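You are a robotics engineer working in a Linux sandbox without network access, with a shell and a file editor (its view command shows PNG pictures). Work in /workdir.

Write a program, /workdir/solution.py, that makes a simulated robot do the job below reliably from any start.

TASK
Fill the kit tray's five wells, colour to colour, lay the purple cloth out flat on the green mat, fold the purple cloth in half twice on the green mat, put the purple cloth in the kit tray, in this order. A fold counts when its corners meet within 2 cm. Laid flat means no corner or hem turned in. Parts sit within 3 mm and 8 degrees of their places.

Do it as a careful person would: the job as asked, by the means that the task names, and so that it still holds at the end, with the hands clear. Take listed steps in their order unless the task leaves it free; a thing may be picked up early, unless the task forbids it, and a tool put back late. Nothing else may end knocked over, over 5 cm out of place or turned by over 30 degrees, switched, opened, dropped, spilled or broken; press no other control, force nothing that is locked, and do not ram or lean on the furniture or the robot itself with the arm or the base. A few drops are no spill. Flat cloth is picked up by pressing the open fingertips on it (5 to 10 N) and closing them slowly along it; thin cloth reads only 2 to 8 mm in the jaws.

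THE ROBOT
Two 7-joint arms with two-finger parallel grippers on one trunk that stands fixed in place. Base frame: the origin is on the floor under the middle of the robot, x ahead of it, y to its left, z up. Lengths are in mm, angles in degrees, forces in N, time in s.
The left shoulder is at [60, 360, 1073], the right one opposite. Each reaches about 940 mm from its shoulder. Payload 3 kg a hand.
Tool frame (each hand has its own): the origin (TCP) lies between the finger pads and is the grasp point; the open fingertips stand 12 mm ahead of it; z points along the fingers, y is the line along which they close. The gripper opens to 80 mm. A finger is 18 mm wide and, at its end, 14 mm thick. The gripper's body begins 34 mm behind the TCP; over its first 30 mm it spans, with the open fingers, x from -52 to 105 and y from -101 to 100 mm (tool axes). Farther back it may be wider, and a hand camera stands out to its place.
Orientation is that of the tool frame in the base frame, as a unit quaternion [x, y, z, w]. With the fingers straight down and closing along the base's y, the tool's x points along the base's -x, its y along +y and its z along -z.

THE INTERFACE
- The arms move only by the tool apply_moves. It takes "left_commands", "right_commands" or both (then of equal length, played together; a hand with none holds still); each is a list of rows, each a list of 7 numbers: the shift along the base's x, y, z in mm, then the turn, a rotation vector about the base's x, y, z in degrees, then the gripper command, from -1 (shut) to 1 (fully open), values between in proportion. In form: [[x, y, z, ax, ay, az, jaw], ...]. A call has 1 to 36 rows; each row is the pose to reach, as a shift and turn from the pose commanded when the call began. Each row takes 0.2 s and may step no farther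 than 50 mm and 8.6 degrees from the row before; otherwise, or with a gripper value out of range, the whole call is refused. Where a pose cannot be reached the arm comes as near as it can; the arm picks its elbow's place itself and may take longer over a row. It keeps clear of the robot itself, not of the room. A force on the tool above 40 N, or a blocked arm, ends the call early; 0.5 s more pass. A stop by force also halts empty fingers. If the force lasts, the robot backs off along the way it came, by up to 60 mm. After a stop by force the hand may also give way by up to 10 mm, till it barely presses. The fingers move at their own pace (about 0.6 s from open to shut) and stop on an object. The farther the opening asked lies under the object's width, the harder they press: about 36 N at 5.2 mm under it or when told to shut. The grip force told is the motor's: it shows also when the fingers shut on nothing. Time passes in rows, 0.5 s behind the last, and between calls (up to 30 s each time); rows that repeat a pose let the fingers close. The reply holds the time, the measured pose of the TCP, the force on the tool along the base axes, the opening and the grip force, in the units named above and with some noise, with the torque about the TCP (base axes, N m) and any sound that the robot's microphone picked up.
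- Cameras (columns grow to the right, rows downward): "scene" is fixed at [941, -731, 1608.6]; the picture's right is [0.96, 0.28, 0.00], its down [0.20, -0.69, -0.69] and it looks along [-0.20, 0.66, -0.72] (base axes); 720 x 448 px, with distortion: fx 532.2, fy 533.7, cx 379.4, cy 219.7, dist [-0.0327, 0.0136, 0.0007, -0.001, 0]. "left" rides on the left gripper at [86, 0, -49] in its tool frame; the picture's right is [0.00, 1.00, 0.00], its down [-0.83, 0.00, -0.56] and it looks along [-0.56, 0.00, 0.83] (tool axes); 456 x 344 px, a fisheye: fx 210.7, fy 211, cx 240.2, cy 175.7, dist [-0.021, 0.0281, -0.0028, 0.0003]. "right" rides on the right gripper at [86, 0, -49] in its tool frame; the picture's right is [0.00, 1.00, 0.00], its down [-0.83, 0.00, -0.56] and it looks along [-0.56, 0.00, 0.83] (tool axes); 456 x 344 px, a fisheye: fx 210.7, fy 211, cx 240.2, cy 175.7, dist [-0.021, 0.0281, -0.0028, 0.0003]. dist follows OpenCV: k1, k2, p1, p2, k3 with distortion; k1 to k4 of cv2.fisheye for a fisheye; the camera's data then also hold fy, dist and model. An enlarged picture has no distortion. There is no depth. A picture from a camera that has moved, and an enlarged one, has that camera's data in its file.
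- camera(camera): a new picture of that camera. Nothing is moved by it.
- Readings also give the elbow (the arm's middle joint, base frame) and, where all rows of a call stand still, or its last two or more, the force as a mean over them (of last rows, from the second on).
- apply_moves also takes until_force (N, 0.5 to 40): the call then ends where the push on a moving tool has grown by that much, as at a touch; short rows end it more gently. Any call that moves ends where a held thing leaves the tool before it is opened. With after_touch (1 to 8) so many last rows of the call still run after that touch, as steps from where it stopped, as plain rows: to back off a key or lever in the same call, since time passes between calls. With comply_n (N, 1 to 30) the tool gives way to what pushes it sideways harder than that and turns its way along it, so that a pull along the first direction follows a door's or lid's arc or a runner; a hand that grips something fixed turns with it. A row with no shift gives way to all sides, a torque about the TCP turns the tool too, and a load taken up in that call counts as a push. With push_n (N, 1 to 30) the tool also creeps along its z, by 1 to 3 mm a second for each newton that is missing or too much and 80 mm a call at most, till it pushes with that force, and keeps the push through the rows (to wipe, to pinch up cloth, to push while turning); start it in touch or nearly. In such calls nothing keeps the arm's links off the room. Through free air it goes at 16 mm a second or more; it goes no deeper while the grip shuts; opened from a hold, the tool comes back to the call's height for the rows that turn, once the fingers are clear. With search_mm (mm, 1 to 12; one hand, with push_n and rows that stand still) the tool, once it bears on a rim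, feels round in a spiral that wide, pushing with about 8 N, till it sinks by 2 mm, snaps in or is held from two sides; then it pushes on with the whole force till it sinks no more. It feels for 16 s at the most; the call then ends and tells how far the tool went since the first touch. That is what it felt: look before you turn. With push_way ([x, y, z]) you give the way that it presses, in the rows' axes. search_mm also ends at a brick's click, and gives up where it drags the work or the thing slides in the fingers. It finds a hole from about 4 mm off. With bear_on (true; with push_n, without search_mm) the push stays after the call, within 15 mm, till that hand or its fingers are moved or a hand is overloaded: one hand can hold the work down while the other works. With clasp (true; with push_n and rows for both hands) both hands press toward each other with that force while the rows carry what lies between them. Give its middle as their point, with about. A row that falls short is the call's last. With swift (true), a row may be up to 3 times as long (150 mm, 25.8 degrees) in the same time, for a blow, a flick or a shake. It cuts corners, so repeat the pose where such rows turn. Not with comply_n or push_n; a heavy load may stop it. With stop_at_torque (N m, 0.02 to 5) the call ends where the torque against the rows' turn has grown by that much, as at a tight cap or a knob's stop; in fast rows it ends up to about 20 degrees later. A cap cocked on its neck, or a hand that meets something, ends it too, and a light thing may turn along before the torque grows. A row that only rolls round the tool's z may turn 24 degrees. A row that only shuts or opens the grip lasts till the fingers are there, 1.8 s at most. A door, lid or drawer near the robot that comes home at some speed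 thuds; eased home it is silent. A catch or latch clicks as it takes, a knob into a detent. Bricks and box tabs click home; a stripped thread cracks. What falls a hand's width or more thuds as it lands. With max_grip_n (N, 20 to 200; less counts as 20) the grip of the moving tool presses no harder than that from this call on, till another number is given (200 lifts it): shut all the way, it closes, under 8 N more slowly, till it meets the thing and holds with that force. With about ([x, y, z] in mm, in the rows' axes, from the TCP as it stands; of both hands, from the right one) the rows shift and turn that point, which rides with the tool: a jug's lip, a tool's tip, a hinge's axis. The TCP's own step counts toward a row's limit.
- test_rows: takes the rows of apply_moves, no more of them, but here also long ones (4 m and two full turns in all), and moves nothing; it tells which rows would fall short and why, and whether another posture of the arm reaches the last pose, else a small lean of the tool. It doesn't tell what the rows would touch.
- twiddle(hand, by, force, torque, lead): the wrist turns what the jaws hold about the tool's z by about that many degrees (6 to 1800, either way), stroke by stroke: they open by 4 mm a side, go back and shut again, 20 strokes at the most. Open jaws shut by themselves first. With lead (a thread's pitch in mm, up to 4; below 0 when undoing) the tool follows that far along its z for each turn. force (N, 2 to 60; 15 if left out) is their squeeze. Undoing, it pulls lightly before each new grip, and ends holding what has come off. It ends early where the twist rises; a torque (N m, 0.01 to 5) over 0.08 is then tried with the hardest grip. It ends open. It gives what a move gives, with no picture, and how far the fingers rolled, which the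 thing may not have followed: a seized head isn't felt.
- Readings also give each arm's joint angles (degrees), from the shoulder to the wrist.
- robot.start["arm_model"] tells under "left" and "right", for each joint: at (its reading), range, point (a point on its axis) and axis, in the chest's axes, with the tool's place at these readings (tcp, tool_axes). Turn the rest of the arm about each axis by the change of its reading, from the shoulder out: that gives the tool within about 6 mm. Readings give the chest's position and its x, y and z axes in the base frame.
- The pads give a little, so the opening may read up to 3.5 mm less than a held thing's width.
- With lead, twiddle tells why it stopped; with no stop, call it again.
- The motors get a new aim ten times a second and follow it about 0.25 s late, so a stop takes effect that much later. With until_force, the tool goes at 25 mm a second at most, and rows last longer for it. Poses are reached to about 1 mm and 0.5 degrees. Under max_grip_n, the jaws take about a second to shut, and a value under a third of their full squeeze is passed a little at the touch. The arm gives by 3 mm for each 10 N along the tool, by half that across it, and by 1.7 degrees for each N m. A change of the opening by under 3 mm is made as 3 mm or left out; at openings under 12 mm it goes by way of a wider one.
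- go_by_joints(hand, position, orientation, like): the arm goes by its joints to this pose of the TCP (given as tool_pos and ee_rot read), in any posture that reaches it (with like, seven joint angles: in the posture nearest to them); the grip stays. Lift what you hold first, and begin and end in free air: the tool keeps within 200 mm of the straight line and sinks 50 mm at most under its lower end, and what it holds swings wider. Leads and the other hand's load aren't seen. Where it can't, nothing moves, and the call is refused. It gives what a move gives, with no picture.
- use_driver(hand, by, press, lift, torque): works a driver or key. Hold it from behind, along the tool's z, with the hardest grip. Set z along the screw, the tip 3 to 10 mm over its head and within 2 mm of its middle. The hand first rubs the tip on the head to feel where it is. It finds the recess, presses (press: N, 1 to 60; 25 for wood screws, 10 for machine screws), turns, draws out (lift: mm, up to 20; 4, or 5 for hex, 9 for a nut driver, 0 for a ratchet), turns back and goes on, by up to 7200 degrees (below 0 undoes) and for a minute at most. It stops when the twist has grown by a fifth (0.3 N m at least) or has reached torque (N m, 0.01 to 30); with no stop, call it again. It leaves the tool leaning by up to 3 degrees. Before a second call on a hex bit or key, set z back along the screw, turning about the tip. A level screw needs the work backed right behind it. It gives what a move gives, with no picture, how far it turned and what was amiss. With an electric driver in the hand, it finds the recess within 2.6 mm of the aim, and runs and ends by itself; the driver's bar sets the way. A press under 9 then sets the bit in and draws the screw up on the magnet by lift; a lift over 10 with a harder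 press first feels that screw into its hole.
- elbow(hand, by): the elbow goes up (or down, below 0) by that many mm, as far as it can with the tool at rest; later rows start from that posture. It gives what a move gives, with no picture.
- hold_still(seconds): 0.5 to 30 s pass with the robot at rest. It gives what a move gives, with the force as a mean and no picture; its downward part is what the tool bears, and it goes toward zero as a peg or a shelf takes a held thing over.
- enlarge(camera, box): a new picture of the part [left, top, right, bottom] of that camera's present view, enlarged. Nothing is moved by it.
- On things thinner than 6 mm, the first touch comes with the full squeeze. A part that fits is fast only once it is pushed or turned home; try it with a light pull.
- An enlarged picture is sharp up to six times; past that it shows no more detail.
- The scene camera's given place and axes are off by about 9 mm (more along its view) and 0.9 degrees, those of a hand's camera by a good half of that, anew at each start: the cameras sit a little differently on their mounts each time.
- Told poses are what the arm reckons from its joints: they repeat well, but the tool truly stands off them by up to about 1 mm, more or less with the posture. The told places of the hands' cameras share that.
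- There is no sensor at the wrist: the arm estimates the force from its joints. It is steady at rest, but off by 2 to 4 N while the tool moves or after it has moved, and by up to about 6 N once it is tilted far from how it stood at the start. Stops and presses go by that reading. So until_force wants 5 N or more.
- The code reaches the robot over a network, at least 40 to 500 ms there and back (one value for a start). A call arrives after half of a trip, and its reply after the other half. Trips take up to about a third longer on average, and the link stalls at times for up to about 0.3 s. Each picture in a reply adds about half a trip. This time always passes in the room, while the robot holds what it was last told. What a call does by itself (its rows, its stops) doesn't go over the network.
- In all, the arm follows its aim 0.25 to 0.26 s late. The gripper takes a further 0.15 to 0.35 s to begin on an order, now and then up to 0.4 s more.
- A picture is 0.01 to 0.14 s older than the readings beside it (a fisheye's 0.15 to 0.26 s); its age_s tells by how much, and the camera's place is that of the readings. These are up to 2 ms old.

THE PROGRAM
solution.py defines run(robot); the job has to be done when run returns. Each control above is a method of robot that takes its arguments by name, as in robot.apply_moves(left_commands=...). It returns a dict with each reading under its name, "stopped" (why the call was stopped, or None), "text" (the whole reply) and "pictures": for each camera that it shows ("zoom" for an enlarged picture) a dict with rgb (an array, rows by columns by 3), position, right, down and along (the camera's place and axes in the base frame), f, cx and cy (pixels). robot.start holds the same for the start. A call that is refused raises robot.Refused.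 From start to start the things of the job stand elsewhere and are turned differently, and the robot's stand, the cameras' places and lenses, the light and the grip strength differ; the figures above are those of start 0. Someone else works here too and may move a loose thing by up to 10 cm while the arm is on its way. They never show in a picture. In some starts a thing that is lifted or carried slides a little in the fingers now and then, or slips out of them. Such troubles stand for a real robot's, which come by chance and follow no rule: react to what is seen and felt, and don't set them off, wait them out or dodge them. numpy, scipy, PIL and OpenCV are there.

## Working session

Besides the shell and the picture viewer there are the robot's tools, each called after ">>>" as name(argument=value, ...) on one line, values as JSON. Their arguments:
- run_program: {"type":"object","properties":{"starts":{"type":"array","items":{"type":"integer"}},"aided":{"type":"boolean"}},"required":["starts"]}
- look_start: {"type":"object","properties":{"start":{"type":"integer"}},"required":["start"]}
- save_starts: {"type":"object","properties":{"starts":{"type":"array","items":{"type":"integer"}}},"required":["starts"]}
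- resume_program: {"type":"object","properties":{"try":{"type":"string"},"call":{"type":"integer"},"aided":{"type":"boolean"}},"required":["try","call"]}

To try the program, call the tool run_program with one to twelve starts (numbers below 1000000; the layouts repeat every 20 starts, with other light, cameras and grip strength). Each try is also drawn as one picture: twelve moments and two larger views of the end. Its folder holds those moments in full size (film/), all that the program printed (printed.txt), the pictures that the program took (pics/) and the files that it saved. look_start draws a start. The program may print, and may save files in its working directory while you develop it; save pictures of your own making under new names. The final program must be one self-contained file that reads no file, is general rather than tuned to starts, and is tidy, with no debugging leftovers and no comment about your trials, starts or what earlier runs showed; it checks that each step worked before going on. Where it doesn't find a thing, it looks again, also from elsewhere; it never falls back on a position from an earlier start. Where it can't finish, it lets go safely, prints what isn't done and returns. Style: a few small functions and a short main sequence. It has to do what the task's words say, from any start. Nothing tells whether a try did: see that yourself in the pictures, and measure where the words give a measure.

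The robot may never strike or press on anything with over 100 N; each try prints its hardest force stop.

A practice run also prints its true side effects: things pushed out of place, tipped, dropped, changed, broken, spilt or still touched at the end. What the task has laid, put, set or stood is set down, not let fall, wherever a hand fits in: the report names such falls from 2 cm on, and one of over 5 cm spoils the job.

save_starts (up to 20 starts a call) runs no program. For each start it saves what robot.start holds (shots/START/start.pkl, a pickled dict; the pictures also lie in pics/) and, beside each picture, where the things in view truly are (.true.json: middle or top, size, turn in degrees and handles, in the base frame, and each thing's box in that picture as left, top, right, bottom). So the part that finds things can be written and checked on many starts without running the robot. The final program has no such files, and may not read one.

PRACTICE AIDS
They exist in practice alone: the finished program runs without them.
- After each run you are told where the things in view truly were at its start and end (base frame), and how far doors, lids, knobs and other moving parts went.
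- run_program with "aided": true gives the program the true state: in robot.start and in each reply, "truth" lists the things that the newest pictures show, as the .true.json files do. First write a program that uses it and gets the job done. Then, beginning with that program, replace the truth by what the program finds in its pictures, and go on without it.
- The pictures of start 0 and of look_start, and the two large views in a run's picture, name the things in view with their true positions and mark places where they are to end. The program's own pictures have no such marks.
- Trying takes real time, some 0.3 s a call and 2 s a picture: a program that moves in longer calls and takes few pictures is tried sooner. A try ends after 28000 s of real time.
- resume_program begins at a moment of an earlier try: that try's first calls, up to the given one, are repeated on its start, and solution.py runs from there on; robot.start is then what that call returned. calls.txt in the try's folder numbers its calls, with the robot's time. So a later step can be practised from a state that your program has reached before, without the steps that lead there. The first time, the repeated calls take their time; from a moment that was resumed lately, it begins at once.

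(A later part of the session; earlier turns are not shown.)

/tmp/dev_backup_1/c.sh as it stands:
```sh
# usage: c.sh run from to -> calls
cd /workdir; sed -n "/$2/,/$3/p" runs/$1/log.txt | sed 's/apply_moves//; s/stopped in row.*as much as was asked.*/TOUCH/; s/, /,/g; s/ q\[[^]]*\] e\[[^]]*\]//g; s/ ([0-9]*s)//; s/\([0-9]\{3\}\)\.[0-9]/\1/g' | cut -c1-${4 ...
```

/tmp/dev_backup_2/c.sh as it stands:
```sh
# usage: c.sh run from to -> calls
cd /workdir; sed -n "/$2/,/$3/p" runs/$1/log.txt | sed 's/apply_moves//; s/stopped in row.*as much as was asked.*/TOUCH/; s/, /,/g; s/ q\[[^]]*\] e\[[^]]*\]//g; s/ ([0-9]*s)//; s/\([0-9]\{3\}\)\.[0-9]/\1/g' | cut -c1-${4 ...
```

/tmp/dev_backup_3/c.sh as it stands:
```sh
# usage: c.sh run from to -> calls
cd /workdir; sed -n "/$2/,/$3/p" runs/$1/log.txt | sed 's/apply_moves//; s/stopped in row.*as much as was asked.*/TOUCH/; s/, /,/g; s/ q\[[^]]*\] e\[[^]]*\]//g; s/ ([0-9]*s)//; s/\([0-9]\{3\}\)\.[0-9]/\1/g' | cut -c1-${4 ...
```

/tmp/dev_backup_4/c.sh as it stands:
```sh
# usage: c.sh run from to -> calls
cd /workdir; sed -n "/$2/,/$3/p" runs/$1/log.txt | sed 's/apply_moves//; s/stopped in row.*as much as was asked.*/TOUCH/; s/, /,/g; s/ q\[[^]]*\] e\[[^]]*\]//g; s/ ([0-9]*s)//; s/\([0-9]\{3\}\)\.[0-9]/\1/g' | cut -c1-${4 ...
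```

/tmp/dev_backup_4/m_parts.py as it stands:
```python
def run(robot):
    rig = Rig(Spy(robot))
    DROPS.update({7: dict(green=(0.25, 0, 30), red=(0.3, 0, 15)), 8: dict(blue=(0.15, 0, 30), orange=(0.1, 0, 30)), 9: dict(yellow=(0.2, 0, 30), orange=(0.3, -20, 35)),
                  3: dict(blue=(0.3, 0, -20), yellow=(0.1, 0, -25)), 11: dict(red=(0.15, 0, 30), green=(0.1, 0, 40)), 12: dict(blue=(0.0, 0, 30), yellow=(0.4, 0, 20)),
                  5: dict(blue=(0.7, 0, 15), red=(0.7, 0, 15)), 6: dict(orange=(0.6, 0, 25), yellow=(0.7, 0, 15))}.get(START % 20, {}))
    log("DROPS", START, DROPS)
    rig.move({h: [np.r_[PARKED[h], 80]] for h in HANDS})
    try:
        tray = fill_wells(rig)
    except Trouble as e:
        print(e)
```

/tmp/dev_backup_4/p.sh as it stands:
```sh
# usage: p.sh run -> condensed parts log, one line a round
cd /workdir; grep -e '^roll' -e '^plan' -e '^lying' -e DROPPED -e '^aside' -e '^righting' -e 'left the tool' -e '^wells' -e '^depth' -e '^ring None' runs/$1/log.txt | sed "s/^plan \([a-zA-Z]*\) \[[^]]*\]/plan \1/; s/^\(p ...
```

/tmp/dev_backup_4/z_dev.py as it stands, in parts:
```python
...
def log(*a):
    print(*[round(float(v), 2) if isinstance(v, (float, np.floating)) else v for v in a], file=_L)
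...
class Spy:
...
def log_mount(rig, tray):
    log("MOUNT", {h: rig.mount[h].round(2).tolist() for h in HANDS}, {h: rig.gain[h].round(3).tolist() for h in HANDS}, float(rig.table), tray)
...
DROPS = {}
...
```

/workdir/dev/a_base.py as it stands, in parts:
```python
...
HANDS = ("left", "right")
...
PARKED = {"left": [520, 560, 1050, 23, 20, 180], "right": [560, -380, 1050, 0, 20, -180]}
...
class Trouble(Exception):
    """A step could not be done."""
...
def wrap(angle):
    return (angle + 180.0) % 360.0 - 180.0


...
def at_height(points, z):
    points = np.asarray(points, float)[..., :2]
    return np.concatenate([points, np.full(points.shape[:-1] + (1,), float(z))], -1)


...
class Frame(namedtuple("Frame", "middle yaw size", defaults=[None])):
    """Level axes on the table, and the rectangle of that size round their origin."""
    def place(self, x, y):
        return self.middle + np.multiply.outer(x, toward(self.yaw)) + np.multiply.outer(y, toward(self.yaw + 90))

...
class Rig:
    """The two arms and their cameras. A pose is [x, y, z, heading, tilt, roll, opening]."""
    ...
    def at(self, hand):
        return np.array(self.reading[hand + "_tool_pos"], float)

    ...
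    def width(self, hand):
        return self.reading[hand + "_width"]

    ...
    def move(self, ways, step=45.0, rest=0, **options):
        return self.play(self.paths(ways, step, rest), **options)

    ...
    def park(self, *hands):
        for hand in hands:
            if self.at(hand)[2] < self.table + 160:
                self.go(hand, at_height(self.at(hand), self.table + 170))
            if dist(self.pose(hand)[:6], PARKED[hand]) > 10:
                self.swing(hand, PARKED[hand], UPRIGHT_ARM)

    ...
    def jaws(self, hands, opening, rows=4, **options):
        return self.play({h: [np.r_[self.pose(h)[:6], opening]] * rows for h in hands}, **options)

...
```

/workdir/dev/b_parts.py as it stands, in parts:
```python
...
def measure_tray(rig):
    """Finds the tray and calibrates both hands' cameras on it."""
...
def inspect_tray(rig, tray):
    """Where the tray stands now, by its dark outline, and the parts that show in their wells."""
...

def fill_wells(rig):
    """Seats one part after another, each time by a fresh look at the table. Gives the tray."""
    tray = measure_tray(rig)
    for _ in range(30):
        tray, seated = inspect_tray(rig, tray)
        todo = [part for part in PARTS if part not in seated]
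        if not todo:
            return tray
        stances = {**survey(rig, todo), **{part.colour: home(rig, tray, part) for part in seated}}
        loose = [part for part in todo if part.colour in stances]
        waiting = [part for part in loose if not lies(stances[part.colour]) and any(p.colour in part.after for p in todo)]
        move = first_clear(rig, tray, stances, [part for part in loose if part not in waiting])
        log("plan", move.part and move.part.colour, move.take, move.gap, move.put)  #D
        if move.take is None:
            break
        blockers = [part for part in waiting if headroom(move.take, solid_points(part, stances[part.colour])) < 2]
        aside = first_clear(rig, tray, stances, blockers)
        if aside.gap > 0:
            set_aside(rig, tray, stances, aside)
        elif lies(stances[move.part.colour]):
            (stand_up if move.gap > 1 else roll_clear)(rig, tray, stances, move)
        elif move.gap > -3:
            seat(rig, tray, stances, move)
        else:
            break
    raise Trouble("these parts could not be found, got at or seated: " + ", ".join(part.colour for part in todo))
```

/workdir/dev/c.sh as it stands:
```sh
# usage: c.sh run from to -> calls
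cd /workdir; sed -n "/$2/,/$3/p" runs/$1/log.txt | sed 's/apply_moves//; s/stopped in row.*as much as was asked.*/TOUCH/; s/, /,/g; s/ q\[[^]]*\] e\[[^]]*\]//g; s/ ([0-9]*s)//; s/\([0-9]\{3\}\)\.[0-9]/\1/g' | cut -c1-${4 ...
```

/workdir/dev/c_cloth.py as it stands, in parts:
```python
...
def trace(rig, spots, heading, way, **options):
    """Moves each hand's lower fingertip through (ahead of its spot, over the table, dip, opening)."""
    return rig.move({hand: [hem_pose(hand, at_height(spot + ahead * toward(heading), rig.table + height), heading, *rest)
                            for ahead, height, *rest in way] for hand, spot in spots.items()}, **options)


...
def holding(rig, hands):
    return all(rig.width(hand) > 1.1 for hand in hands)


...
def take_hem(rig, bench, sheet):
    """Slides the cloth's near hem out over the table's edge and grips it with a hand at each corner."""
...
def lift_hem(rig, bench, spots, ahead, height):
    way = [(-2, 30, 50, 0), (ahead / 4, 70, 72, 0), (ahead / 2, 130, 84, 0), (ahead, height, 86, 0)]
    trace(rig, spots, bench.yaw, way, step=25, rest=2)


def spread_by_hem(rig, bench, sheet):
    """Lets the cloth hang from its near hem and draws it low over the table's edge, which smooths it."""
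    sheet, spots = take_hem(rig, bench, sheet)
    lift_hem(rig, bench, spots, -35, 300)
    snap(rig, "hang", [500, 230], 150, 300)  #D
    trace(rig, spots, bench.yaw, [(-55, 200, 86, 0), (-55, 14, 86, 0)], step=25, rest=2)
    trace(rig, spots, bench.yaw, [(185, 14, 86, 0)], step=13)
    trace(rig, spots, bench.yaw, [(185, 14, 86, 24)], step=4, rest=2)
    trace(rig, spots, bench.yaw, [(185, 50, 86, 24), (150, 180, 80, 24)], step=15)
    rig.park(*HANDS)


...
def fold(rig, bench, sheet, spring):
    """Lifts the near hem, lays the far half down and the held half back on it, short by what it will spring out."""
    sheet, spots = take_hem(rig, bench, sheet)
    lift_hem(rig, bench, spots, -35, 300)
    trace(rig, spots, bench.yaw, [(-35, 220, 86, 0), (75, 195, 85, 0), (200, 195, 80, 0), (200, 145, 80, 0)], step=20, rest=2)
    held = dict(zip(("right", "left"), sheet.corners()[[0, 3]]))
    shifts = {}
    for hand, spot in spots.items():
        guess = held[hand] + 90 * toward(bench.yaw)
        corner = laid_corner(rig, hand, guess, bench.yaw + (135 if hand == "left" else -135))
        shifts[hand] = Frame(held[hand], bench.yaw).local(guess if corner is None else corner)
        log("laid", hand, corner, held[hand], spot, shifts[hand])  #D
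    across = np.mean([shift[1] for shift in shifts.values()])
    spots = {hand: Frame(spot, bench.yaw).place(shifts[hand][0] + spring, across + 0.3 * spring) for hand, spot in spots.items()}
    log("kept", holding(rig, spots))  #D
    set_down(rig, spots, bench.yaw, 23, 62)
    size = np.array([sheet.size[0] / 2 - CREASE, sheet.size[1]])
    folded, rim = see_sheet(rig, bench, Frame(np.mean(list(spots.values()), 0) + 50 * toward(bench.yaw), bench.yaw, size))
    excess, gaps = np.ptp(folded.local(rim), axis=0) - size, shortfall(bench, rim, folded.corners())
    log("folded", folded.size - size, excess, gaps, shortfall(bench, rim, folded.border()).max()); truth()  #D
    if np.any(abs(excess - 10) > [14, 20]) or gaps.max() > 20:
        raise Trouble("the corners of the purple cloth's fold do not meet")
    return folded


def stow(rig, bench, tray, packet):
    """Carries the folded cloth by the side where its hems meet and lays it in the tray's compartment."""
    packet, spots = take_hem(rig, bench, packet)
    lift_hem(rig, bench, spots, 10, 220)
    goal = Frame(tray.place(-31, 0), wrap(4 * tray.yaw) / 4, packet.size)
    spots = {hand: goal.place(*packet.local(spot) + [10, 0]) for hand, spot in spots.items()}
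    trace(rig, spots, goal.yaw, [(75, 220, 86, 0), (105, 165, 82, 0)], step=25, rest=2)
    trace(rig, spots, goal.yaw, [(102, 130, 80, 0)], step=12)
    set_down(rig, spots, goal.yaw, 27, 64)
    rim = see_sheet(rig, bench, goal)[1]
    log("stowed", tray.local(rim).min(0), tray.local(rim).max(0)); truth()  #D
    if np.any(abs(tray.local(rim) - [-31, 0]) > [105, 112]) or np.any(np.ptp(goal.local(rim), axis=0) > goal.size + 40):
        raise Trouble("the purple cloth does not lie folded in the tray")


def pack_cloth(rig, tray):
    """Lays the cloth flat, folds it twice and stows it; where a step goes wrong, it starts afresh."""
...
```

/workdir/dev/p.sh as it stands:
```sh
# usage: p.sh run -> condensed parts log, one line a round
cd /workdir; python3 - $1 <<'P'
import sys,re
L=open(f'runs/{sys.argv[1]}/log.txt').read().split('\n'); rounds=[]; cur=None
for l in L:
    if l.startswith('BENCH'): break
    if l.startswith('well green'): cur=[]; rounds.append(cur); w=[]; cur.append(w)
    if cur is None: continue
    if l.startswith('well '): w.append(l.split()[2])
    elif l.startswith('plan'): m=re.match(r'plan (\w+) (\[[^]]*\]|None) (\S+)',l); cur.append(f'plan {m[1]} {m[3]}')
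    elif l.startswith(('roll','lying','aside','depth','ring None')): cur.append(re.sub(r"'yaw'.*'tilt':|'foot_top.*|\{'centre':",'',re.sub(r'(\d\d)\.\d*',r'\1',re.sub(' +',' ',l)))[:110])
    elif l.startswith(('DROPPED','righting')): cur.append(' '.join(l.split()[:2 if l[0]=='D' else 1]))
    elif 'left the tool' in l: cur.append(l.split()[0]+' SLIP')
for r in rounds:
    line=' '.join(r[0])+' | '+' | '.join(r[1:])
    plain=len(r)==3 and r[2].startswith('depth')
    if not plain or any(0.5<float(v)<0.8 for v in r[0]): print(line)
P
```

```bash
cd /workdir && python3 - <<'E'
p='dev/b_parts.py'; s=open(p).read()
def rep(a,b,cnt=1):
    global s
    assert s.count(a)==cnt,(s.count(a),a)
    s=s.replace(a,b)
rep('''def fill_wells(rig):
    """Seats one part after another, each time by a fresh look at the table. Gives the tray."""
    tray = measure_tray(rig)
''','''def fill_wells(rig, tray):
    """Seats one part after another, each time by a fresh look at the table. Gives the tray as it stands then."""
''')
open(p,'w').write(s)

p='dev/c_cloth.py'; s=open(p).read()
rep('''    packet, spots = take_hem(rig, bench, packet)
    lift_hem(rig, bench, spots, 10, 220)
    goal = Frame(tray.place(-31, 0), wrap(4 * tray.yaw) / 4, packet.size)
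''','''    tray = inspect_tray(rig, tray)[0]
    packet, spots = take_hem(rig, bench, packet)
    lift_hem(rig, bench, spots, 10, 220)
    forced_slip(rig, "stow")  #D
    goal = Frame(tray.place(-31, 0), wrap(4 * tray.yaw) / 4, packet.size)
    if not holding(rig, spots):
        goal = packet._replace(middle=packet.place(130, 0))  # back onto the mat
''')
rep('''    lift_hem(rig, bench, spots, -35, 300)
    trace(rig, spots, bench.yaw, [(-35, 220''','''    lift_hem(rig, bench, spots, -35, 300)
    forced_slip(rig, "fold")  #D
    trace(rig, spots, bench.yaw, [(-35, 220''')
rep('''    if np.any(abs(excess - 10) > [14, 20]) or gaps.max() > 20:
''','''    forced_trouble(spring)  #D
    if np.any(abs(excess - 10) > [14, 20]) or gaps.max() > 20:
''')
open(p,'w').write(s)

open('dev/d_main.py','w').write('''

# ---------------------------------------------------------------- the job

def let_all_go(rig):
    """Lowers what the hands still hold, well over the table, till it rests on something, and opens them."""
    hands = [hand for hand in HANDS if rig.opening[hand] == 0 and holding(rig, [hand])]
    if hands:
        rig.move({hand: [np.maximum(rig.at(hand), [600, -np.inf, 0])] for hand in hands}, step=20)
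        rig.move({hand: [at_height(rig.at(hand), rig.table)] for hand in hands}, step=5, until_force=6)
        rig.jaws(hands, max(rig.width(hand) for hand in hands) + 15)


def run(robot):
    robot = Spy(robot); rehearse()  #D
    rig = Rig(robot)
    undone = ["filling the wells", "laying the cloth flat, folding it twice and putting it in the tray"]
    try:
        rig.move({hand: [np.r_[PARKED[hand], 80]] for hand in HANDS})
        tray = fill_wells(rig, measure_tray(rig))
        log_mount(rig, tray)  #D
        undone.pop(0)
        if PARTS_ONLY: return  #D
        pack_cloth(rig, tray)
        undone = ["keeping the wells filled"]
        fill_wells(rig, tray)
        print("Done: the five wells are filled and the cloth lies folded in the tray.")
    except (Trouble, robot.Refused) as reason:
        print(f"Stopped: {reason}. Not done: {'; '.join(undone)}.")
        let_all_go(rig)
    rig.park(*HANDS)
''')
open('dev/z_dev.py','a').write('''
PARTS_ONLY = False; SLIPS = {}; TROUBLES = set()
def rehearse(): pass
def forced_slip(rig, where):
    "rehearsal: one hand lets go of the cloth"
    if where in SLIPS:
        n, hand = SLIPS[where]
        if n > 0: SLIPS[where] = (n - 1, hand); return
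        del SLIPS[where]
        rig.jaws([hand], 25); rig.jaws([hand], 0); log("SLIPPED", where, hand, rig.width(hand))
def forced_trouble(spring):
    if spring in TROUBLES:
        TROUBLES.discard(spring); raise Trouble("forced")
''')
open('dev/m.py','w').write('')
open('dev/m_parts.py','w').write('''PARTS_ONLY = True
def rehearse():
    DROPS.update({7: dict(green=(0.25, 0, 30), red=(0.3, 0, 15)), 8: dict(blue=(0.15, 0, 30), orange=(0.1, 0, 30)), 9: dict(yellow=(0.2, 0, 30), orange=(0.3, -20, 35)),
                  3: dict(blue=(0.3, 0, -20), yellow=(0.1, 0, -25)), 11: dict(red=(0.15, 0, 30)), 12: dict(blue=(0.0, 0, 30), yellow=(0.4, 0, 20)),
                  5: dict(blue=(0.7, 0, 15), red=(0.7, 0, 15)), 6: dict(orange=(0.6, 0, 25), yellow=(0.7, 0, 15))}.get(START % 20, {}))
    log("DROPS", START, DROPS)
''')
E
cat > dev/mk.sh <<'E'
cd /workdir; cat dev/a_base.py dev/b_parts.py dev/c_cloth.py dev/d_main.py dev/z_dev.py dev/r_tab.py ${1:-dev/m.py} > solution.py && python3 -c "import ast;ast.parse(open('solution.py').read())"; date
E
sh dev/mk.sh dev/m_parts.py; python3 dev/names.py
```

```text
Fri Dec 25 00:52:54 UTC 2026
undefined set() unused {'run', '__getattr__', 'pickle', '__init__', 'resume'}
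```

>>> run_program(starts=[3,5,6,7,11], aided=true)

```text
start 3: the program ran to its end; ended at 709 s after 385 calls; force stops 0; side effects: none; picture: runs/059_start3/film.png
truly, at the start (base frame, mm): air bulb middle [648.0, -292.0, 784.0], turned -116.0 degrees; pocket spray middle [602.0, -92.0, 790.0], turned -114.0 degrees; gel pot middle [577.0, -22.0, 763.0], turned -103.0 degrees; key brush middle [597.0, -219.0, 781.0], turned -74.0 degrees; lens pen middle [599.0, -146.0, 773.0], turned -68.0 degrees; purple cloth middle [796.0, -354.0, 760.0], its own corners [[742.0, -428.0, 742.0], [810.0, -380.0, 741.0], [921.0, -359.0, 741.0], [690.0, -272.0, 741.0]], 31% lying open; green mat top [885.0, 360.0, 740.0], turned -90.0 degrees; kit tray top [745.0, -110.0, 744.0], turned -90.0 degrees; portable drive middle [660.0, -510.0, 748.0], turned -86.0 degrees; flat mailing box left front ear middle [644.0, -601.0, 741.0], turned to -0.0 degrees (shut 90.0, open 0.0); usb hub middle [800.0, -510.0, 749.0], turned -95.0 degrees; flat mailing box left side middle [740.0, -601.0, 741.0], turned to 0.0 degrees (shut 90.0, open 0.0)
truly, at the end (base frame, mm): air bulb middle [873.0, -35.0, 788.0], turned -156.0 degrees; pocket spray middle [875.0, -80.0, 794.0], turned -88.0 degrees; gel pot middle [875.0, -123.0, 767.0], turned -69.0 degrees; key brush middle [875.0, -161.0, 785.0], turned 22.0 degrees; lens pen middle [875.0, -194.0, 777.0], turned -32.0 degrees; purple cloth middle [796.0, -354.0, 760.0], its own corners [[742.0, -428.0, 742.0], [810.0, -380.0, 741.0], [921.0, -359.0, 741.0], [690.0, -272.0, 741.0]], 31% lying open; green mat top [885.0, 360.0, 740.0], turned -90.0 degrees; kit tray top [748.0, -110.0, 744.0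], turned -89.0 degrees; kit tray middle [779.0, -110.0, 753.0], turned -89.0 degrees; blue t-shirt middle [804.0, 554.0, 786.0], its own corners (two of the hem, then the upper outer ends) [[902.0, 511.0, 742.0], [870.0, 530.0, 741.0], [900.0, 594.0, 770.0], [900.0, 579.0, 744.0]], the middle of its top edge [745.0, 576.0, 819.0], 12% lying open; portable drive middle [660.0, -510.0, 748.0], turned -86.0 degrees; usb hub middle [800.0, -510.0, 749.0], turned -95.0 degrees
truly, parts that move: flat mailing box left front ear turns from 90 (shut) to 0 (open) degrees: -0 at the start, -0 to -0 on the way, -0 at the end; flat mailing box left side turns from 90 (shut) to 0 (open) degrees: 0 at the start, 0 to 0 on the way, 0 at the end; flat mailing box left back ear turns from 90 (shut) to 0 (open) degrees: 0 at the start, 0 to 0 on the way, 0 at the end; flat mailing box left lid wing turns from 90 (shut) to 0 (open) degrees: 0 at the start, 0 to 0 on the way, 0 at the end; flat mailing box inner wall turns from 90 (shut) to 0 (open) degrees: 0 at the start, 0 to 0 on the way, 0 at the end

start 5: the program ran to its end; ended at 484 s after 282 calls; force stops 0; side effects: none; picture: runs/059_start5/film.png
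truly, at the start (base frame, mm): air bulb middle [655.0, -312.0, 784.0], turned -97.0 degrees; pocket spray middle [604.0, -82.0, 790.0], turned -96.0 degrees; gel pot middle [591.0, -17.0, 763.0], turned -67.0 degrees; key brush middle [587.0, -189.0, 781.0], turned -67.0 degrees; lens pen middle [559.0, -141.0, 773.0], turned -87.0 degrees; purple cloth middle [796.0, -354.0, 760.0], its own corners [[742.0, -428.0, 742.0], [810.0, -380.0, 741.0], [921.0, -359.0, 741.0], [690.0, -272.0, 741.0]], 31% lying open; green mat top [885.0, 360.0, 740.0], turned -90.0 degrees; kit tray top [745.0, -110.0, 744.0], turned -90.0 degrees; portable drive middle [660.0, -510.0, 748.0], turned -86.0 degrees; flat mailing box left front ear middle [644.0, -601.0, 741.0], turned to -0.0 degrees (shut 90.0, open 0.0); kit tray middle [776.0, -110.0, 753.0], turned -90.0 degrees
truly, at the end (base frame, mm): air bulb middle [874.0, -37.0, 788.0], turned -92.0 degrees; pocket spray middle [874.0, -85.0, 794.0], turned -92.0 degrees; gel pot middle [874.0, -126.0, 767.0], turned -23.0 degrees; key brush middle [874.0, -166.0, 785.0], turned -32.0 degrees; lens pen middle [874.0, -198.0, 777.0], turned -126.0 degrees; purple cloth middle [796.0, -354.0, 760.0], its own corners [[742.0, -428.0, 742.0], [810.0, -380.0, 741.0], [921.0, -359.0, 741.0], [690.0, -272.0, 741.0]], 31% lying open; green mat top [885.0, 360.0, 740.0], turned -90.0 degrees; kit tray top [747.0, -113.0, 744.0], turned -90.0 degrees; kit tray middle [778.0, -113.0, 753.0], turned -90.0 degrees; blue t-shirt middle [804.0, 554.0, 786.0], its own corners (two of the hem, then the upper outer ends) [[902.0, 511.0, 742.0], [870.0, 530.0, 741.0], [900.0, 594.0, 770.0], [900.0, 579.0, 744.0]], the middle of its top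 edge [745.0, 576.0, 819.0], 12% lying open; portable drive middle [660.0, -510.0, 748.0], turned -86.0 degrees; usb hub middle [800.0, -510.0, 749.0], turned -95.0 degrees
truly, parts that move: flat mailing box left front ear turns from 90 (shut) to 0 (open) degrees: -0 at the start, -0 to -0 on the way, -0 at the end; flat mailing box left side turns from 90 (shut) to 0 (open) degrees: 0 at the start, 0 to 0 on the way, 0 at the end; flat mailing box left back ear turns from 90 (shut) to 0 (open) degrees: 0 at the start, 0 to 0 on the way, 0 at the end; flat mailing box left lid wing turns from 90 (shut) to 0 (open) degrees: 0 at the start, 0 to 0 on the way, 0 at the end

start 6: the program ran to its end; ended at 566 s after 276 calls; force stops 0; side effects: none; picture: runs/059_start6/film.png
truly, at the start (base frame, mm): air bulb middle [610.0, -271.0, 784.0], turned -67.0 degrees; pocket spray middle [577.0, -91.0, 790.0], turned -83.0 degrees; gel pot middle [579.0, -18.0, 763.0], turned -101.0 degrees; key brush middle [601.0, -198.0, 781.0], turned -118.0 degrees; lens pen middle [566.0, -155.0, 773.0], turned -78.0 degrees; purple cloth middle [796.0, -354.0, 760.0], its own corners [[742.0, -428.0, 742.0], [810.0, -380.0, 741.0], [921.0, -359.0, 741.0], [690.0, -272.0, 741.0]], 31% lying open; green mat top [885.0, 360.0, 740.0], turned -90.0 degrees; kit tray top [745.0, -110.0, 744.0], turned -90.0 degrees; portable drive middle [660.0, -510.0, 748.0], turned -86.0 degrees; flat mailing box left front ear middle [644.0, -601.0, 741.0], turned to -0.0 degrees (shut 90.0, open 0.0); usb hub middle [800.0, -510.0, 749.0], turned -95.0 degrees; flat mailing box left side middle [740.0, -601.0, 741.0], turned to 0.0 degrees (shut 90.0, open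 0.0); kit tray middle [776.0, -110.0, 753.0], turned -90.0 degrees; blue t-shirt middle [804.0, 554.0, 786.0], its own corners (two of the hem, then the upper outer ends) [[902.0, 511.0, 742.0], [870.0, 530.0, 741.0], [900.0, 594.0, 770.0], [900.0, 579.0, 744.0]], the middle of its top edge [745.0, 576.0, 819.0], 12% lying open
truly, at the end (base frame, mm): air bulb middle [872.0, -35.0, 788.0], turned 65.0 degrees; pocket spray middle [873.0, -81.0, 794.0], turned -31.0 degrees; gel pot middle [872.0, -124.0, 767.0], turned -53.0 degrees; key brush middle [873.0, -163.0, 785.0], turned -164.0 degrees; lens pen middle [872.0, -195.0, 777.0], turned -58.0 degrees; purple cloth middle [796.0, -354.0, 760.0], its own corners [[742.0, -428.0, 742.0], [810.0, -380.0, 741.0], [921.0, -359.0, 741.0], [690.0, -272.0, 741.0]], 31% lying open; green mat top [885.0, 360.0, 740.0], turned -90.0 degrees; kit tray top [746.0, -110.0, 744.0], turned -90.0 degrees; kit tray middle [777.0, -110.0, 753.0], turned -90.0 degrees; blue t-shirt middle [804.0, 554.0, 786.0], its own corners (two of the hem, then the upper outer ends) [[902.0, 511.0, 742.0], [870.0, 530.0, 741.0], [900.0, 594.0, 770.0], [900.0, 579.0, 744.0]], the middle of its top edge [745.0, 576.0, 819.0], 12% lying open; portable drive middle [660.0, -510.0, 748.0], turned -86.0 degrees; usb hub middle [800.0, -510.0, 749.0], turned -95.0 degrees
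truly, parts that move: flat mailing box left front ear turns from 90 (shut) to 0 (open) degrees: -0 at the start, -0 to -0 on the way, -0 at the end; flat mailing box left side turns from 90 (shut) to 0 (open) degrees: 0 at the start, 0 to 0 on the way, 0 at the end; flat mailing box left back ear turns from 90 (shut) to 0 (open) degrees: 0 at the start, 0 to 0 on the way, 0 at the end; flat mailing box left lid wing turns from 90 (shut) to 0 (open) degrees: 0 at the start, 0 to 0 on the way, 0 at the end; flat mailing box inner wall turns from 90 (shut) to 0 (open) degrees: 0 at the start, 0 to 0 on the way, 0 at the end

start 7: the program ran to its end; ended at 1182 s after 800 calls; force stops 0; side effects: none; picture: runs/059_start7/film.png
truly, at the start (base frame, mm): air bulb middle [597.0, -274.0, 784.0], turned -99.0 degrees; pocket spray middle [587.0, -97.0, 790.0], turned -66.0 degrees; gel pot middle [576.0, -15.0, 763.0], turned -82.0 degrees; key brush middle [603.0, -195.0, 781.0], turned -91.0 degrees; lens pen middle [620.0, -145.0, 773.0], turned -66.0 degrees; purple cloth middle [796.0, -354.0, 760.0], its own corners [[742.0, -428.0, 742.0], [810.0, -381.0, 741.0], [921.0, -359.0, 741.0], [690.0, -273.0, 741.0]], 31% lying open; green mat top [885.0, 360.0, 740.0], turned -90.0 degrees; kit tray top [745.0, -110.0, 744.0], turned -90.0 degrees; portable drive middle [660.0, -510.0, 748.0], turned -86.0 degrees
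truly, at the end (base frame, mm): air bulb middle [893.0, -28.0, 788.0], turned -86.0 degrees; pocket spray middle [584.0, -102.0, 790.0], turned -69.0 degrees; gel pot middle [598.0, -71.0, 758.0], turned 79.0 degrees; key brush middle [785.0, 77.0, 781.0], turned -81.0 degrees; lens pen middle [854.0, -147.0, 752.0], turned -177.0 degrees; purple cloth middle [796.0, -354.0, 760.0], its own corners [[742.0, -428.0, 742.0], [810.0, -381.0, 741.0], [921.0, -359.0, 741.0], [690.0, -273.0, 741.0]], 31% lying open; green mat top [885.0, 360.0, 740.0], turned -90.0 degrees; kit tray top [768.0, -107.0, 744.0], turned -88.0 degrees; portable drive middle [660.0, -510.0, 748.0], turned -86.0 degrees; blue t-shirt middle [804.0, 554.0, 786.0], its own corners (two of the hem, then the upper outer ends) [[902.0, 510.0, 742.0], [870.0, 529.0, 741.0], [901.0, 593.0, 770.0], [900.0, 579.0, 744.0]], the middle of its top edge [745.0, 575.0, 819.0], 12% lying open; flat mailing box left front ear middle [643.0, -601.0, 741.0], turned to -0.0 degrees (shut 90.0, open 0.0); usb hub middle [800.0, -510.0, 749.0], turned -95.0 degrees; flat mailing box left side middle [740.0, -601.0, 741.0], turned to 0.0 degrees (shut 90.0, open 0.0)
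truly, parts that move: flat mailing box left front ear turns from 90 (shut) to 0 (open) degrees: -0 at the start, -0 to -0 on the way, -0 at the end; flat mailing box left side turns from 90 (shut) to 0 (open) degrees: 0 at the start, 0 to 0 on the way, 0 at the end; flat mailing box left back ear turns from 90 (shut) to 0 (open) degrees: 0 at the start, 0 to 0 on the way, 0 at the end; flat mailing box left lid wing turns from 90 (shut) to 0 (open) degrees: 0 at the start, 0 to 0 on the way, 0 at the end
Stopped: these parts could not be found, got at or seated: green, blue, red, yellow. Not done: filling the wells; laying the cloth flat, folding it twice and putting it in the tray.

start 11: the program ran to its end; ended at 727 s after 492 calls; force stops 0; side effects: none; picture: runs/059_start11/film.png
truly, at the start (base frame, mm): air bulb middle [642.0, -302.0, 784.0], turned -101.0 degrees; pocket spray middle [609.0, -97.0, 790.0], turned -84.0 degrees; gel pot middle [591.0, -36.0, 763.0], turned -74.0 degrees; key brush middle [603.0, -224.0, 781.0], turned -100.0 degrees; lens pen middle [585.0, -171.0, 773.0], turned -104.0 degrees; purple cloth middle [796.0, -354.0, 760.0], its own corners [[742.0, -428.0, 742.0], [810.0, -380.0, 741.0], [921.0, -359.0, 741.0], [690.0, -272.0, 741.0]], 31% lying open; green mat top [885.0, 360.0, 740.0], turned -90.0 degrees; kit tray top [745.0, -110.0, 744.0], turned -90.0 degrees; portable drive middle [660.0, -510.0, 748.0], turned -86.0 degrees
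truly, at the end (base frame, mm): air bulb middle [872.0, -34.0, 788.0], turned -130.0 degrees; pocket spray middle [872.0, -81.0, 794.0], turned -41.0 degrees; gel pot middle [873.0, -123.0, 767.0], turned -34.0 degrees; key brush middle [786.0, 75.0, 781.0], turned -83.0 degrees; lens pen middle [630.0, 81.0, 773.0], turned 23.0 degrees; purple cloth middle [796.0, -354.0, 760.0], its own corners [[742.0, -428.0, 742.0], [810.0, -380.0, 741.0], [921.0, -359.0, 741.0], [690.0, -272.0, 741.0]], 31% lying open; green mat top [885.0, 360.0, 740.0], turned -90.0 degrees; kit tray top [745.0, -110.0, 744.0], turned -90.0 degrees; portable drive middle [660.0, -510.0, 748.0], turned -86.0 degrees; blue t-shirt middle [804.0, 554.0, 786.0], its own corners (two of the hem, then the upper outer ends) [[902.0, 511.0, 742.0], [870.0, 530.0, 741.0], [900.0, 594.0, 770.0], [900.0, 579.0, 744.0]], the middle of its top edge [745.0, 576.0, 819.0], 12% lying open; flat mailing box left front ear middle [644.0, -601.0, 741.0], turned to -0.0 degrees (shut 90.0, open 0.0); usb hub middle [800.0, -510.0, 749.0], turned -95.0 degrees; flat mailing box left side middle [740.0, -601.0, 741.0], turned to 0.0 degrees (shut 90.0, open 0.0)
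truly, parts that move: flat mailing box left front ear turns from 90 (shut) to 0 (open) degrees: -0 at the start, -0 to -0 on the way, -0 at the end; flat mailing box left side turns from 90 (shut) to 0 (open) degrees: 0 at the start, 0 to 0 on the way, 0 at the end; flat mailing box left back ear turns from 90 (shut) to 0 (open) degrees: 0 at the start, 0 to 0 on the way, 0 at the end; flat mailing box left lid wing turns from 90 (shut) to 0 (open) degrees: 0 at the start, 0 to 0 on the way, 0 at the end
Stopped: these parts could not be found, got at or seated: red, yellow. Not done: filling the wells; laying the cloth flat, folding it twice and putting it in the tray.
```

```bash
cd /workdir && for s in 3 5 6 7 11; do echo == $s; sh dev/p.sh 059_start$s | cut -c1-230; done
```

```text
== 3
0.0 0.0 0.23 0.33 0.0 | plan green 12.47
1.0 0.99 0.22 0.37 0.01 | plan blue 14.6 | DROPPED blue
1.0 0.98 0.22 0.37 0.02 | lying blue [678 -53 758] [ 1. 0.01 -0. ]  [728, -52, 759],  90,  | plan red 12.32 | depth 17
1.0 1.0 0.23 0.97 0.06 | lying blue [679 -54 758] [ 1. 0.01 -0. ]  [728, -52, 759],  90,  | plan yellow 55.36 | DROPPED yellow
1.0 0.98 0.24 0.96 0.01 | lying blue [678 -53 758] [ 1. 0.01 -0. ]  [728, -52, 759],  90,  | lying yellow [ 591 -213 753] [ 0.9 0.43 -0. ]  [628, -195, 766],  66,  | plan blue -0.02 | roll [717 -53 785] [ 0.01 -1. ] [717 -47 785 2
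1.0 1.0 0.22 0.95 0.02 | lying blue [679 -72 757] [ 1. 0.01 -0. ]  [728, -72, 759],  90,  | lying yellow [ 591 -213 753] [ 0.9 0.43 -0. ]  [627, -195, 766],  66,  | plan blue 16.16 | righting
1.0 0.99 0.2 0.97 0.0 | lying yellow [ 591 -213 753] [ 0.9 0.43 -0. ]  [627, -194, 766],  66,  | plan blue 36.33 | depth 16
1.0 0.99 1.0 0.96 0.0 | lying yellow [ 590 -213 753] [ 0.9 0.43 -0. ]  [627, -194, 766],  66,  | plan yellow -1.0 | roll [ 628 -195 776] [ 0.43 -0.9 ] [ 626 -189 776 16 0. -8.73 0. ]
1.0 1.0 1.0 1.0 0.0 | lying yellow [ 592 -201 753] [ 1. -0.09 -0. ]  [632, -204, 767],  65,  | plan yellow 0.45 | roll [ 633 -204 776] [-0.09 -1. ] [ 634 -198 776 15 0. 20 0. ]
1.0 1.0 1.0 0.95 0.03 | lying yellow [ 547 -249 753] [ 0.77 -0.64 -0. ]  [578, -276, 752],  89,  | plan yellow 23.0 | righting | #291 SLIP
1.0 1.0 1.0 0.96 0.01 | lying yellow [592 129 753] [ 0.84 -0.54 -0. ]  [625, 108, 752],  89,  | plan yellow 40.76 | righting | #321 SLIP
1.0 0.99 1.0 0.98 0.0 | lying yellow [570 149 753] [ 0.76 -0.65 -0. ]  [600, 124, 752],  89,  | plan yellow 74.08 | righting
1.0 0.99 1.0 0.96 0.92 | 
== 5
1.0 0.99 0.24 0.36 0.0 | plan blue 14.97 | DROPPED blue
1.0 1.0 0.25 0.34 0.0 | lying blue [751 -69 756] [ 0.84 0.54 -0. ]  [791, -42, 759],  90,  | plan red 12.45 | DROPPED red
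1.0 0.99 0.23 0.34 0.01 | lying blue [750 -69 756] [ 0.84 0.54 -0. ]  [791, -42, 759],  90,  | lying red [ 692 -183 749] [ 0.99 0.12 -0. ]  [708, -182, 752],  90,  | plan blue -0.53 | roll [783 -48 783] [ 0.54 -0.84] [780 -43 783 
1.0 0.98 0.23 0.35 0.0 | lying blue [759 -85 756] [ 0.79 0.62 -0. ]  [799, -55, 759],  90,  | lying red [ 742 -178 749] [-0.99 -0.12 -0. ]  [708, -182, 752],  90,  | plan blue 2.35 | righting
1.0 0.99 0.2 0.36 0.01 | lying red [ 744 -178 749] [-0.99 -0.12 -0. ]  [710, -183, 752],  90,  | plan blue 36.31 | depth 17
1.0 0.98 1.0 0.34 0.05 | lying red [ 743 -178 749] [-0.99 -0.11 -0. ]  [710, -183, 752],  90,  | plan red -1.0 | roll [ 716 -182 769] [-0.11 0.99] [ 717 -188 769 14 0. -171 0. ]
1.0 0.99 1.0 0.35 0.01 | lying red [ 740 -158 749] [-0.99 -0.12 -0. ]  [706, -162, 752],  90,  | plan red 14.22 | righting
1.0 1.0 1.0 0.95 0.93 | 
== 6
1.0 0.0 0.21 0.3 0.0 | plan orange 14.63 | DROPPED orange
1.0 0.0 0.21 0.28 0.0 | lying orange [ 601 -267 761] [ 0.1 -0.99 0. ]  [607, -311, 761],  90,  | plan orange 32.76 | righting
1.0 0.96 1.0 0.88 0.0 | plan yellow 48.92 | DROPPED yellow
1.0 0.97 1.0 0.91 0.0 | lying yellow [ 758 -158 751] [-0.68 -0.73 -0. ]  [730, -188, 767],  72,  | plan yellow -1.0 | roll [ 729 -188 774] [-0.73 0.68] [ 734 -192 774 13 0. -212 0. ]
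1.0 0.98 1.0 0.89 0.0 | lying yellow [ 754 -154 752] [-0.79 -0.62 -0. ]  [722, -180, 756],  89,  | plan yellow -1.0 | roll [ 720 -179 774] [-0.62 0.79] [ 724 -184 774 14 0. -203 0. ]
1.0 0.99 1.0 0.94 0.0 | lying yellow [ 740 -135 752] [-0.8 -0.6 -0. ]  [708, -161, 756],  89,  | plan yellow 10.14 | righting
1.0 0.98 1.0 0.92 0.9 | 
== 7
0.0 0.0 0.23 0.33 0.01 | plan green 14.79 | DROPPED green
0.0 0.0 0.24 0.34 0.01 | lying green [575 -66 756] [ 0.99 -0.17 0. ]  [598, -71, 758],  89,  | plan orange 13.29 | depth 15
0.0 0.97 0.21 0.33 0.01 | lying green [575 -66 756] [ 0.99 -0.17 0. ]  [598, -71, 758],  89,  | plan red -12.96 | aside yellow [ 785 75 808 30 32 -180 40 ]
0.0 0.97 0.21 0.33 0.01 | lying green [575 -67 756] [ 0.99 -0.17 0. ]  [598, -71, 758],  89,  | plan red 6.63 | DROPPED red
0.0 0.97 0.22 0.35 0.02 | lying green [575 -67 756] [ 0.98 -0.17 0. ]  [598, -71, 758],  89,  | lying red [ 828 -169 747] [-0.02 1. -0. ]  [828, -153, 752],  90,  | plan red 18.06 | righting
0.0 0.98 0.22 0.34 0.01 | lying green [575 -66 756] [ 0.99 -0.17 0. ]  [598, -71, 758],  89,  | lying red [ 829 -169 747] [-0.02 1. -0. ]  [829, -153, 752],  90,  | plan red 18.29 | righting
0.0 1.0 0.2 0.36 0.04 | lying green [575 -66 756] [ 0.99 -0.17 0. ]  [598, -71, 758],  89,  | lying red [ 830 -169 747] [-0.03 1. -0. ]  [831, -152, 752],  90,  | plan red 16.6 | righting
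0.0 1.0 0.16 0.35 0.03 | lying green [575 -67 756] [ 0.99 -0.17 0. ]  [598, -71, 758],  89,  | lying red [ 831 -169 747] [-0.03 1. -0. ]  [831, -152, 752],  90,  | plan red 16.52 | righting
0.0 1.0 0.2 0.37 0.04 | lying green [575 -67 756 ] [ 0.99 -0.17 0. ]  [598, -71, 758],  89,  | lying red [ 833 -168 747 ] [-0.03 1. -0. ]  [833, -152, 752],  90,  | plan red 16.24 | righting
0.0 1.0 0.21 0.38 0.06 | lying green [575 -67 756] [ 0.99 -0.17 0. ]  [598, -71, 758],  89,  | lying red [ 834 -168 747 ] [-0.03 1. -0. ]  [834, -152, 752],  90,  | plan red 16.22 | righting
0.0 1.0 0.22 0.39 0.05 | lying green [575 -67 756] [ 0.99 -0.17 0. ]  [598, -71, 758],  89,  | lying red [ 834 -169 747 ] [-0.03 1. -0. ]  [834, -152, 752],  90,  | plan red 16.2 | righting
0.0 1.0 0.2 0.42 0.13 | lying green [575 -67 756] [ 0.99 -0.17 0. ]  [598, -71, 758],  89,  | lying red [ 835 -168 747 ] [-0.03 1. -0. ]  [835, -152, 752],  90,  | plan red 16.2 | righting
0.0 1.0 0.18 0.45 0.09 | lying green [575 -66 756] [ 0.99 -0.17 0. ]  [598, -71, 758],  89,  | lying red [ 835 -118 747 ] [ 0.03 -1. -0. ]  [837, -151, 752],  90,  | plan red 14.76 | righting
0.0 1.0 0.18 0.47 0.11 | lying green [575 -67 756] [ 0.99 -0.17 0. ]  [598, -71, 758],  89,  | lying red [ 837 -168 747] [-0.03 1. -0. ]  [837, -151, 752],  90,  | plan red 14.59 | righting
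0.0 1.0 0.2 0.51 0.11 | lying green [575 -67 756] [ 0.99 -0.17 0. ]  [598, -71, 758],  89,  | lying red [ 838 -167 747] [-0.03 1. -0. ]  [838, -151, 752],  90,  | plan red 14.69 | righting
0.0 1.0 0.21 0.58 0.13 | lying green [575 -67 756] [ 0.99 -0.17 0. ]  [598, -71, 758],  89,  | lying red [ 840 -167 747 ] [-0.03 1. -0. ]  [840, -151, 752],  90,  | plan red 14.81 | righting
0.0 1.0 0.19 0.57 0.21 | lying green [575 -67 756] [ 0.99 -0.17 0. ]  [598, -71, 758],  89,  | lying red [ 841 -167 747] [-0.04 1. -0. ]  [841, -150, 752],  90,  | plan red 14.67 | righting
0.0 1.0 0.16 0.61 0.23 | lying green [575 -67 756] [ 0.99 -0.17 0. ]  [598, -71, 758],  89,  | lying red [ 842 -166 747] [-0.04 1. -0. ]  [842, -150, 752],  90,  | plan red 12.9 | righting
0.0 1.0 0.17 0.61 0.22 | lying green [575 -67 756] [ 0.99 -0.17 0. ]  [598, -71, 758],  89,  | lying red [ 843 -166 747] [-0.04 1. -0. ]  [843, -150, 752],  90,  | plan red 12.72 | righting
0.0 1.0 0.18 0.57 0.25 | lying green [575 -67 756] [ 0.99 -0.17 0. ]  [598, -71, 758],  89,  | lying red [ 844 -166 747] [-0.04 1. -0. ]  [844, -149, 752],  90,  | plan red 12.61 | righting
0.0 1.0 0.24 0.6 0.32 | lying green [575 -66 756] [ 0.99 -0.17 0. ]  [598, -71, 758],  89,  | lying red [ 844 -166 747 ] [-0.04 1. -0. ]  [844, -149, 752],  90,  | plan red 12.62 | righting
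0.0 1.0 0.21 0.59 0.3 | lying green [575 -67 756] [ 0.99 -0.17 0. ]  [598, -71, 758],  89,  | lying red [ 844 -166 747] [-0.04 1. -0. ]  [844, -149, 752],  90,  | plan red 12.64 | righting
0.0 1.0 0.23 0.52 0.29 | lying green [575 -67 756] [ 0.99 -0.17 0. ]  [598, -71, 758],  89,  | lying red [ 845 -165 747 ] [-0.04 1. -0. ]  [845, -149, 752],  90,  | plan red 12.64 | righting
0.0 1.0 0.23 0.54 0.31 | lying green [575 -67 756] [ 0.99 -0.17 0. ]  [598, -71, 758],  89,  | lying red [ 846 -165 747 ] [-0.04 1. -0. ]  [846, -149, 752],  90,  | plan red 12.69 | righting
0.01 1.0 0.24 0.46 0.29 | lying green [575 -67 756] [ 0.99 -0.17 0. ]  [598, -71, 758],  89,  | lying red [ 847 -165 747 ] [-0.04 1. -0. ]  [847, -148, 752],  90,  | plan red 11.02 | righting
0.0 1.0 0.27 0.37 0.28 | lying green [575 -67 756] [ 0.99 -0.17 0. ]  [598, -71, 758],  89,  | lying red [ 849 -165 747] [-0.05 1. -0. ]  [849, -148, 752],  90,  | plan red 11.54 | righting
0.06 1.0 0.34 0.31 0.27 | lying green [575 -67 756] [ 0.99 -0.17 0. ]  [598, -71, 758],  89,  | lying red [ 850 -164 747] [-0.05 1. -0. ]  [850, -148, 752],  90,  | plan red 11.24 | righting
0.0 1.0 0.16 0.31 0.01 | lying green [575 -67 756] [ 0.99 -0.17 0. ]  [598, -71, 758],  89,  | lying red [ 852 -164 747] [-0.05 1. -0. ]  [852, -148, 752],  90,  | plan red 11.62 | righting
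0.0 1.0 0.21 0.37 0.02 | lying green [575 -67 756 ] [ 0.99 -0.17 0. ]  [598, -71, 758],  89,  | lying red [ 853 -164 747] [-0.05 1. -0. ]  [852, -147, 752],  90,  | plan red 11.94 | righting
0.0 0.99 0.28 0.62 0.3 | lying green [575 -67 756 ] [ 0.99 -0.17 0. ]  [598, -71, 758],  89,  | lying red [ 854 -163 747] [-0.05 1. -0. ]  [854, -147, 752],  90,  | plan red 9.26 | righting
== 11
1.0 0.99 1.0 0.37 0.01 | plan red 14.09 | DROPPED red
1.0 0.98 1.0 0.37 0.03 | lying red [ 646 -184 749] [-1. -0.02 -0. ]  [614, -185, 748],  90,  | plan red -28.07 | aside yellow [ 785 75 811 30 32 -180 40 ]
1.0 1.0 1.0 0.34 0.03 | lying red [ 646 -183 749] [-1. -0.03 -0. ]  [614, -185, 748],  90,  | plan red 17.93 | righting
1.0 1.0 1.0 0.35 0.09 | plan red 25.76
1.0 1.0 1.0 0.38 0.09 | plan red 25.84
1.0 1.0 1.0 0.38 0.07 | plan red 25.33
1.0 1.0 1.0 0.37 0.07 | plan red 25.96
1.0 1.0 1.0 0.39 0.03 | plan red 25.46
1.0 1.0 1.0 0.39 0.05 | plan red 25.58
1.0 1.0 1.0 0.38 0.04 | plan red 25.43
1.0 1.0 1.0 0.37 0.05 | plan red 26.02
1.0 1.0 1.0 0.36 0.01 | plan red 25.83
1.0 1.0 1.0 0.38 0.11 | plan red 25.67
1.0 1.0 1.0 0.38 0.05 | plan red 26.47
1.0 1.0 1.0 0.39 0.03 | plan red 25.62
1.0 1.0 1.0 0.38 0.11 | plan red 25.5
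1.0 1.0 1.0 0.37 0.09 | plan red 25.67
1.0 1.0 1.0 0.37 0.08 | plan red 25.41
1.0 1.0 1.0 0.37 0.09 | plan red 25.58
1.0 1.0 1.0 0.4 0.06 | plan red 25.76
1.0 1.0 1.0 0.36 0.05 | plan red 25.62
1.0 1.0 1.0 0.37 0.03 | plan red 25.82
1.0 1.0 1.0 0.37 0.14 | plan red 25.48
1.0 1.0 1.0 0.41 0.14 | plan red 25.46
1.0 1.0 1.0 0.4 0.06 | plan red 25.92
1.0 1.0 1.0 0.38 0.1 | plan red 25.41
1.0 1.0 1.0 0.38 0.07 | plan red 26.18
```

```bash
cd /workdir && grep -e '^found red' -e '^refit red' -e 'saved.*red' runs/059_start11/log.txt | sed -n 14,30p | cut -c1-170; sh dev/c.sh 059_start3 '^#283 ' '^#293 ' 200;  sh dev/c.sh 059_start3 '^#312 ' '^#323 ' 200; ls runs/059_start11/pics | wc -l; ls runs/059_start11/pics | tail -5
```

```text
saved d021_red
refit red [3.88 2.3  0.11] [-1.   -0.03 -0.  ] 0.93 0.7
saved d022_red
found red [622.01  88.63 741.24] [-0. -0.  1.] 0.61 0.76
refit red [  1.13 -14.8    0.09] [0. 0. 1.] 0.42 
saved d026_red
found red [621.8   88.6  741.24] [ 0. -0.  1.] 0.62 0.74
refit red [  1.08 -14.54   0.09] [0. 0. 1.] 0.42 
saved d028_red
found red [624.09  86.41 741.24] [-0. -0.  1.] 0.62 0.7
refit red [ 5.58 -6.73 -0.04] [0. 0. 1.] 0.51 
saved d030_red
found red [621.38  89.05 741.24] [-0. -0.  1.] 0.57 0.73
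refit red [  1.49 -15.54   0.09] [-0.  0.  1.] 0.41 
saved d032_red
found red [623.45  86.89 741.24] [-0. -0.  1.] 0.64 0.7
refit red [ 5.85 -6.85 -0.04] [0. 0. 1.] 0.51 
#283 t=513  {'until_force': 6} r:[604,120,754] F[0.2,1.2,1.3] w20.7 g22.1 TOUCH
#284 t=515   r:[605,120,754] F[-0.4,1.6,1.2] w37.7 g0.1  
#285 t=517   r:[605,119,865] F[1.1,1.0,-0.3] w37.7 g0.1  
#286 t=525   r:[620,107,865] F[0.5,0.6,-0.7] w37.7 g0.0  
#287 t=529   r:[626,102,783] F[0.7,0.6,0.6] w37.7 g0.0  
#288 t=531  {'until_force': 9} r:[626,102,758] F[0.8,0.6,-0.4] w37.7 g0.0  
#289 t=533  {'max_grip_n': 25} r:[627,102,758] F[0.5,0.9,-0.3] w22.4 g22.6  
#290 t=534   r:[627,102,758] F[0.4,0.7,-0.5] w22.4 g23.1  
#291 t=536   r:[628,102,856] F[0.4,2.0,-1.2] w8.8 g0.1 stopped in row 6 (right hand): the held thing left the tool; the commanded pose is now the {'stopped in row 6 (righ': 'the held thing left the to
saved d051_up
TRUTH [[742,-428,742],[810,-380,741],[921,-359,741],[690,-272,741]] 803 0.31 gaps [83,246,164,112,191,161]
#293 t=538   r:[628,102,856] F[0.6,2.3,-0.5] w17.7 g0.1  
#312 t=568   r:[627,106,757] F[0.2,0.6,-0.2] w21.1 g22.7  
#313 t=571   r:[604,119,782] F[0.8,0.6,-0.2] w21.1 g22.3  
#314 t=573  {'until_force': 6} r:[604,120,756] F[1.0,0.2,1.4] w21.1 g22.4 TOUCH
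#315 t=575   r:[605,120,756] F[1.8,-0.1,0.7] w38.1 g0.0  
#316 t=577   r:[605,119,867] F[1.4,0.5,-0.9] w38.1 g0.1  
#317 t=583   r:[626,103,782] F[0.8,0.8,-1.5] w38.1 g0.1  
#318 t=585  {'until_force': 9} r:[626,102,757] F[1.2,0.8,0.0] w38.1 g0.1  
#319 t=587  {'max_grip_n': 25} r:[627,102,757] F[0.7,1.1,-0.1] w22.4 g22.7  
#320 t=588   r:[627,102,757] F[0.8,1.1,0.5] w22.4 g22.5  
#321 t=590   r:[626,102,847] F[0.5,0.3,-0.6] w9.2 g0.0 stopped in row 5 (right hand): the held thing left the tool; the commanded pose is now the {'stopped in row 5 (righ': 'the held thing left the to
saved d056_up
TRUTH [[742,-428,742],[810,-380,741],[921,-359,741],[690,-272,741]] 803 0.31 gaps [83,246,164,112,191,161]
#323 t=592   r:[626,102,847] F[0.4,0.5,-0.1] w18.0 g0.1  
416
533_zoom.png
535_zoom.json
535_zoom.png
538_zoom.json
538_zoom.png
```

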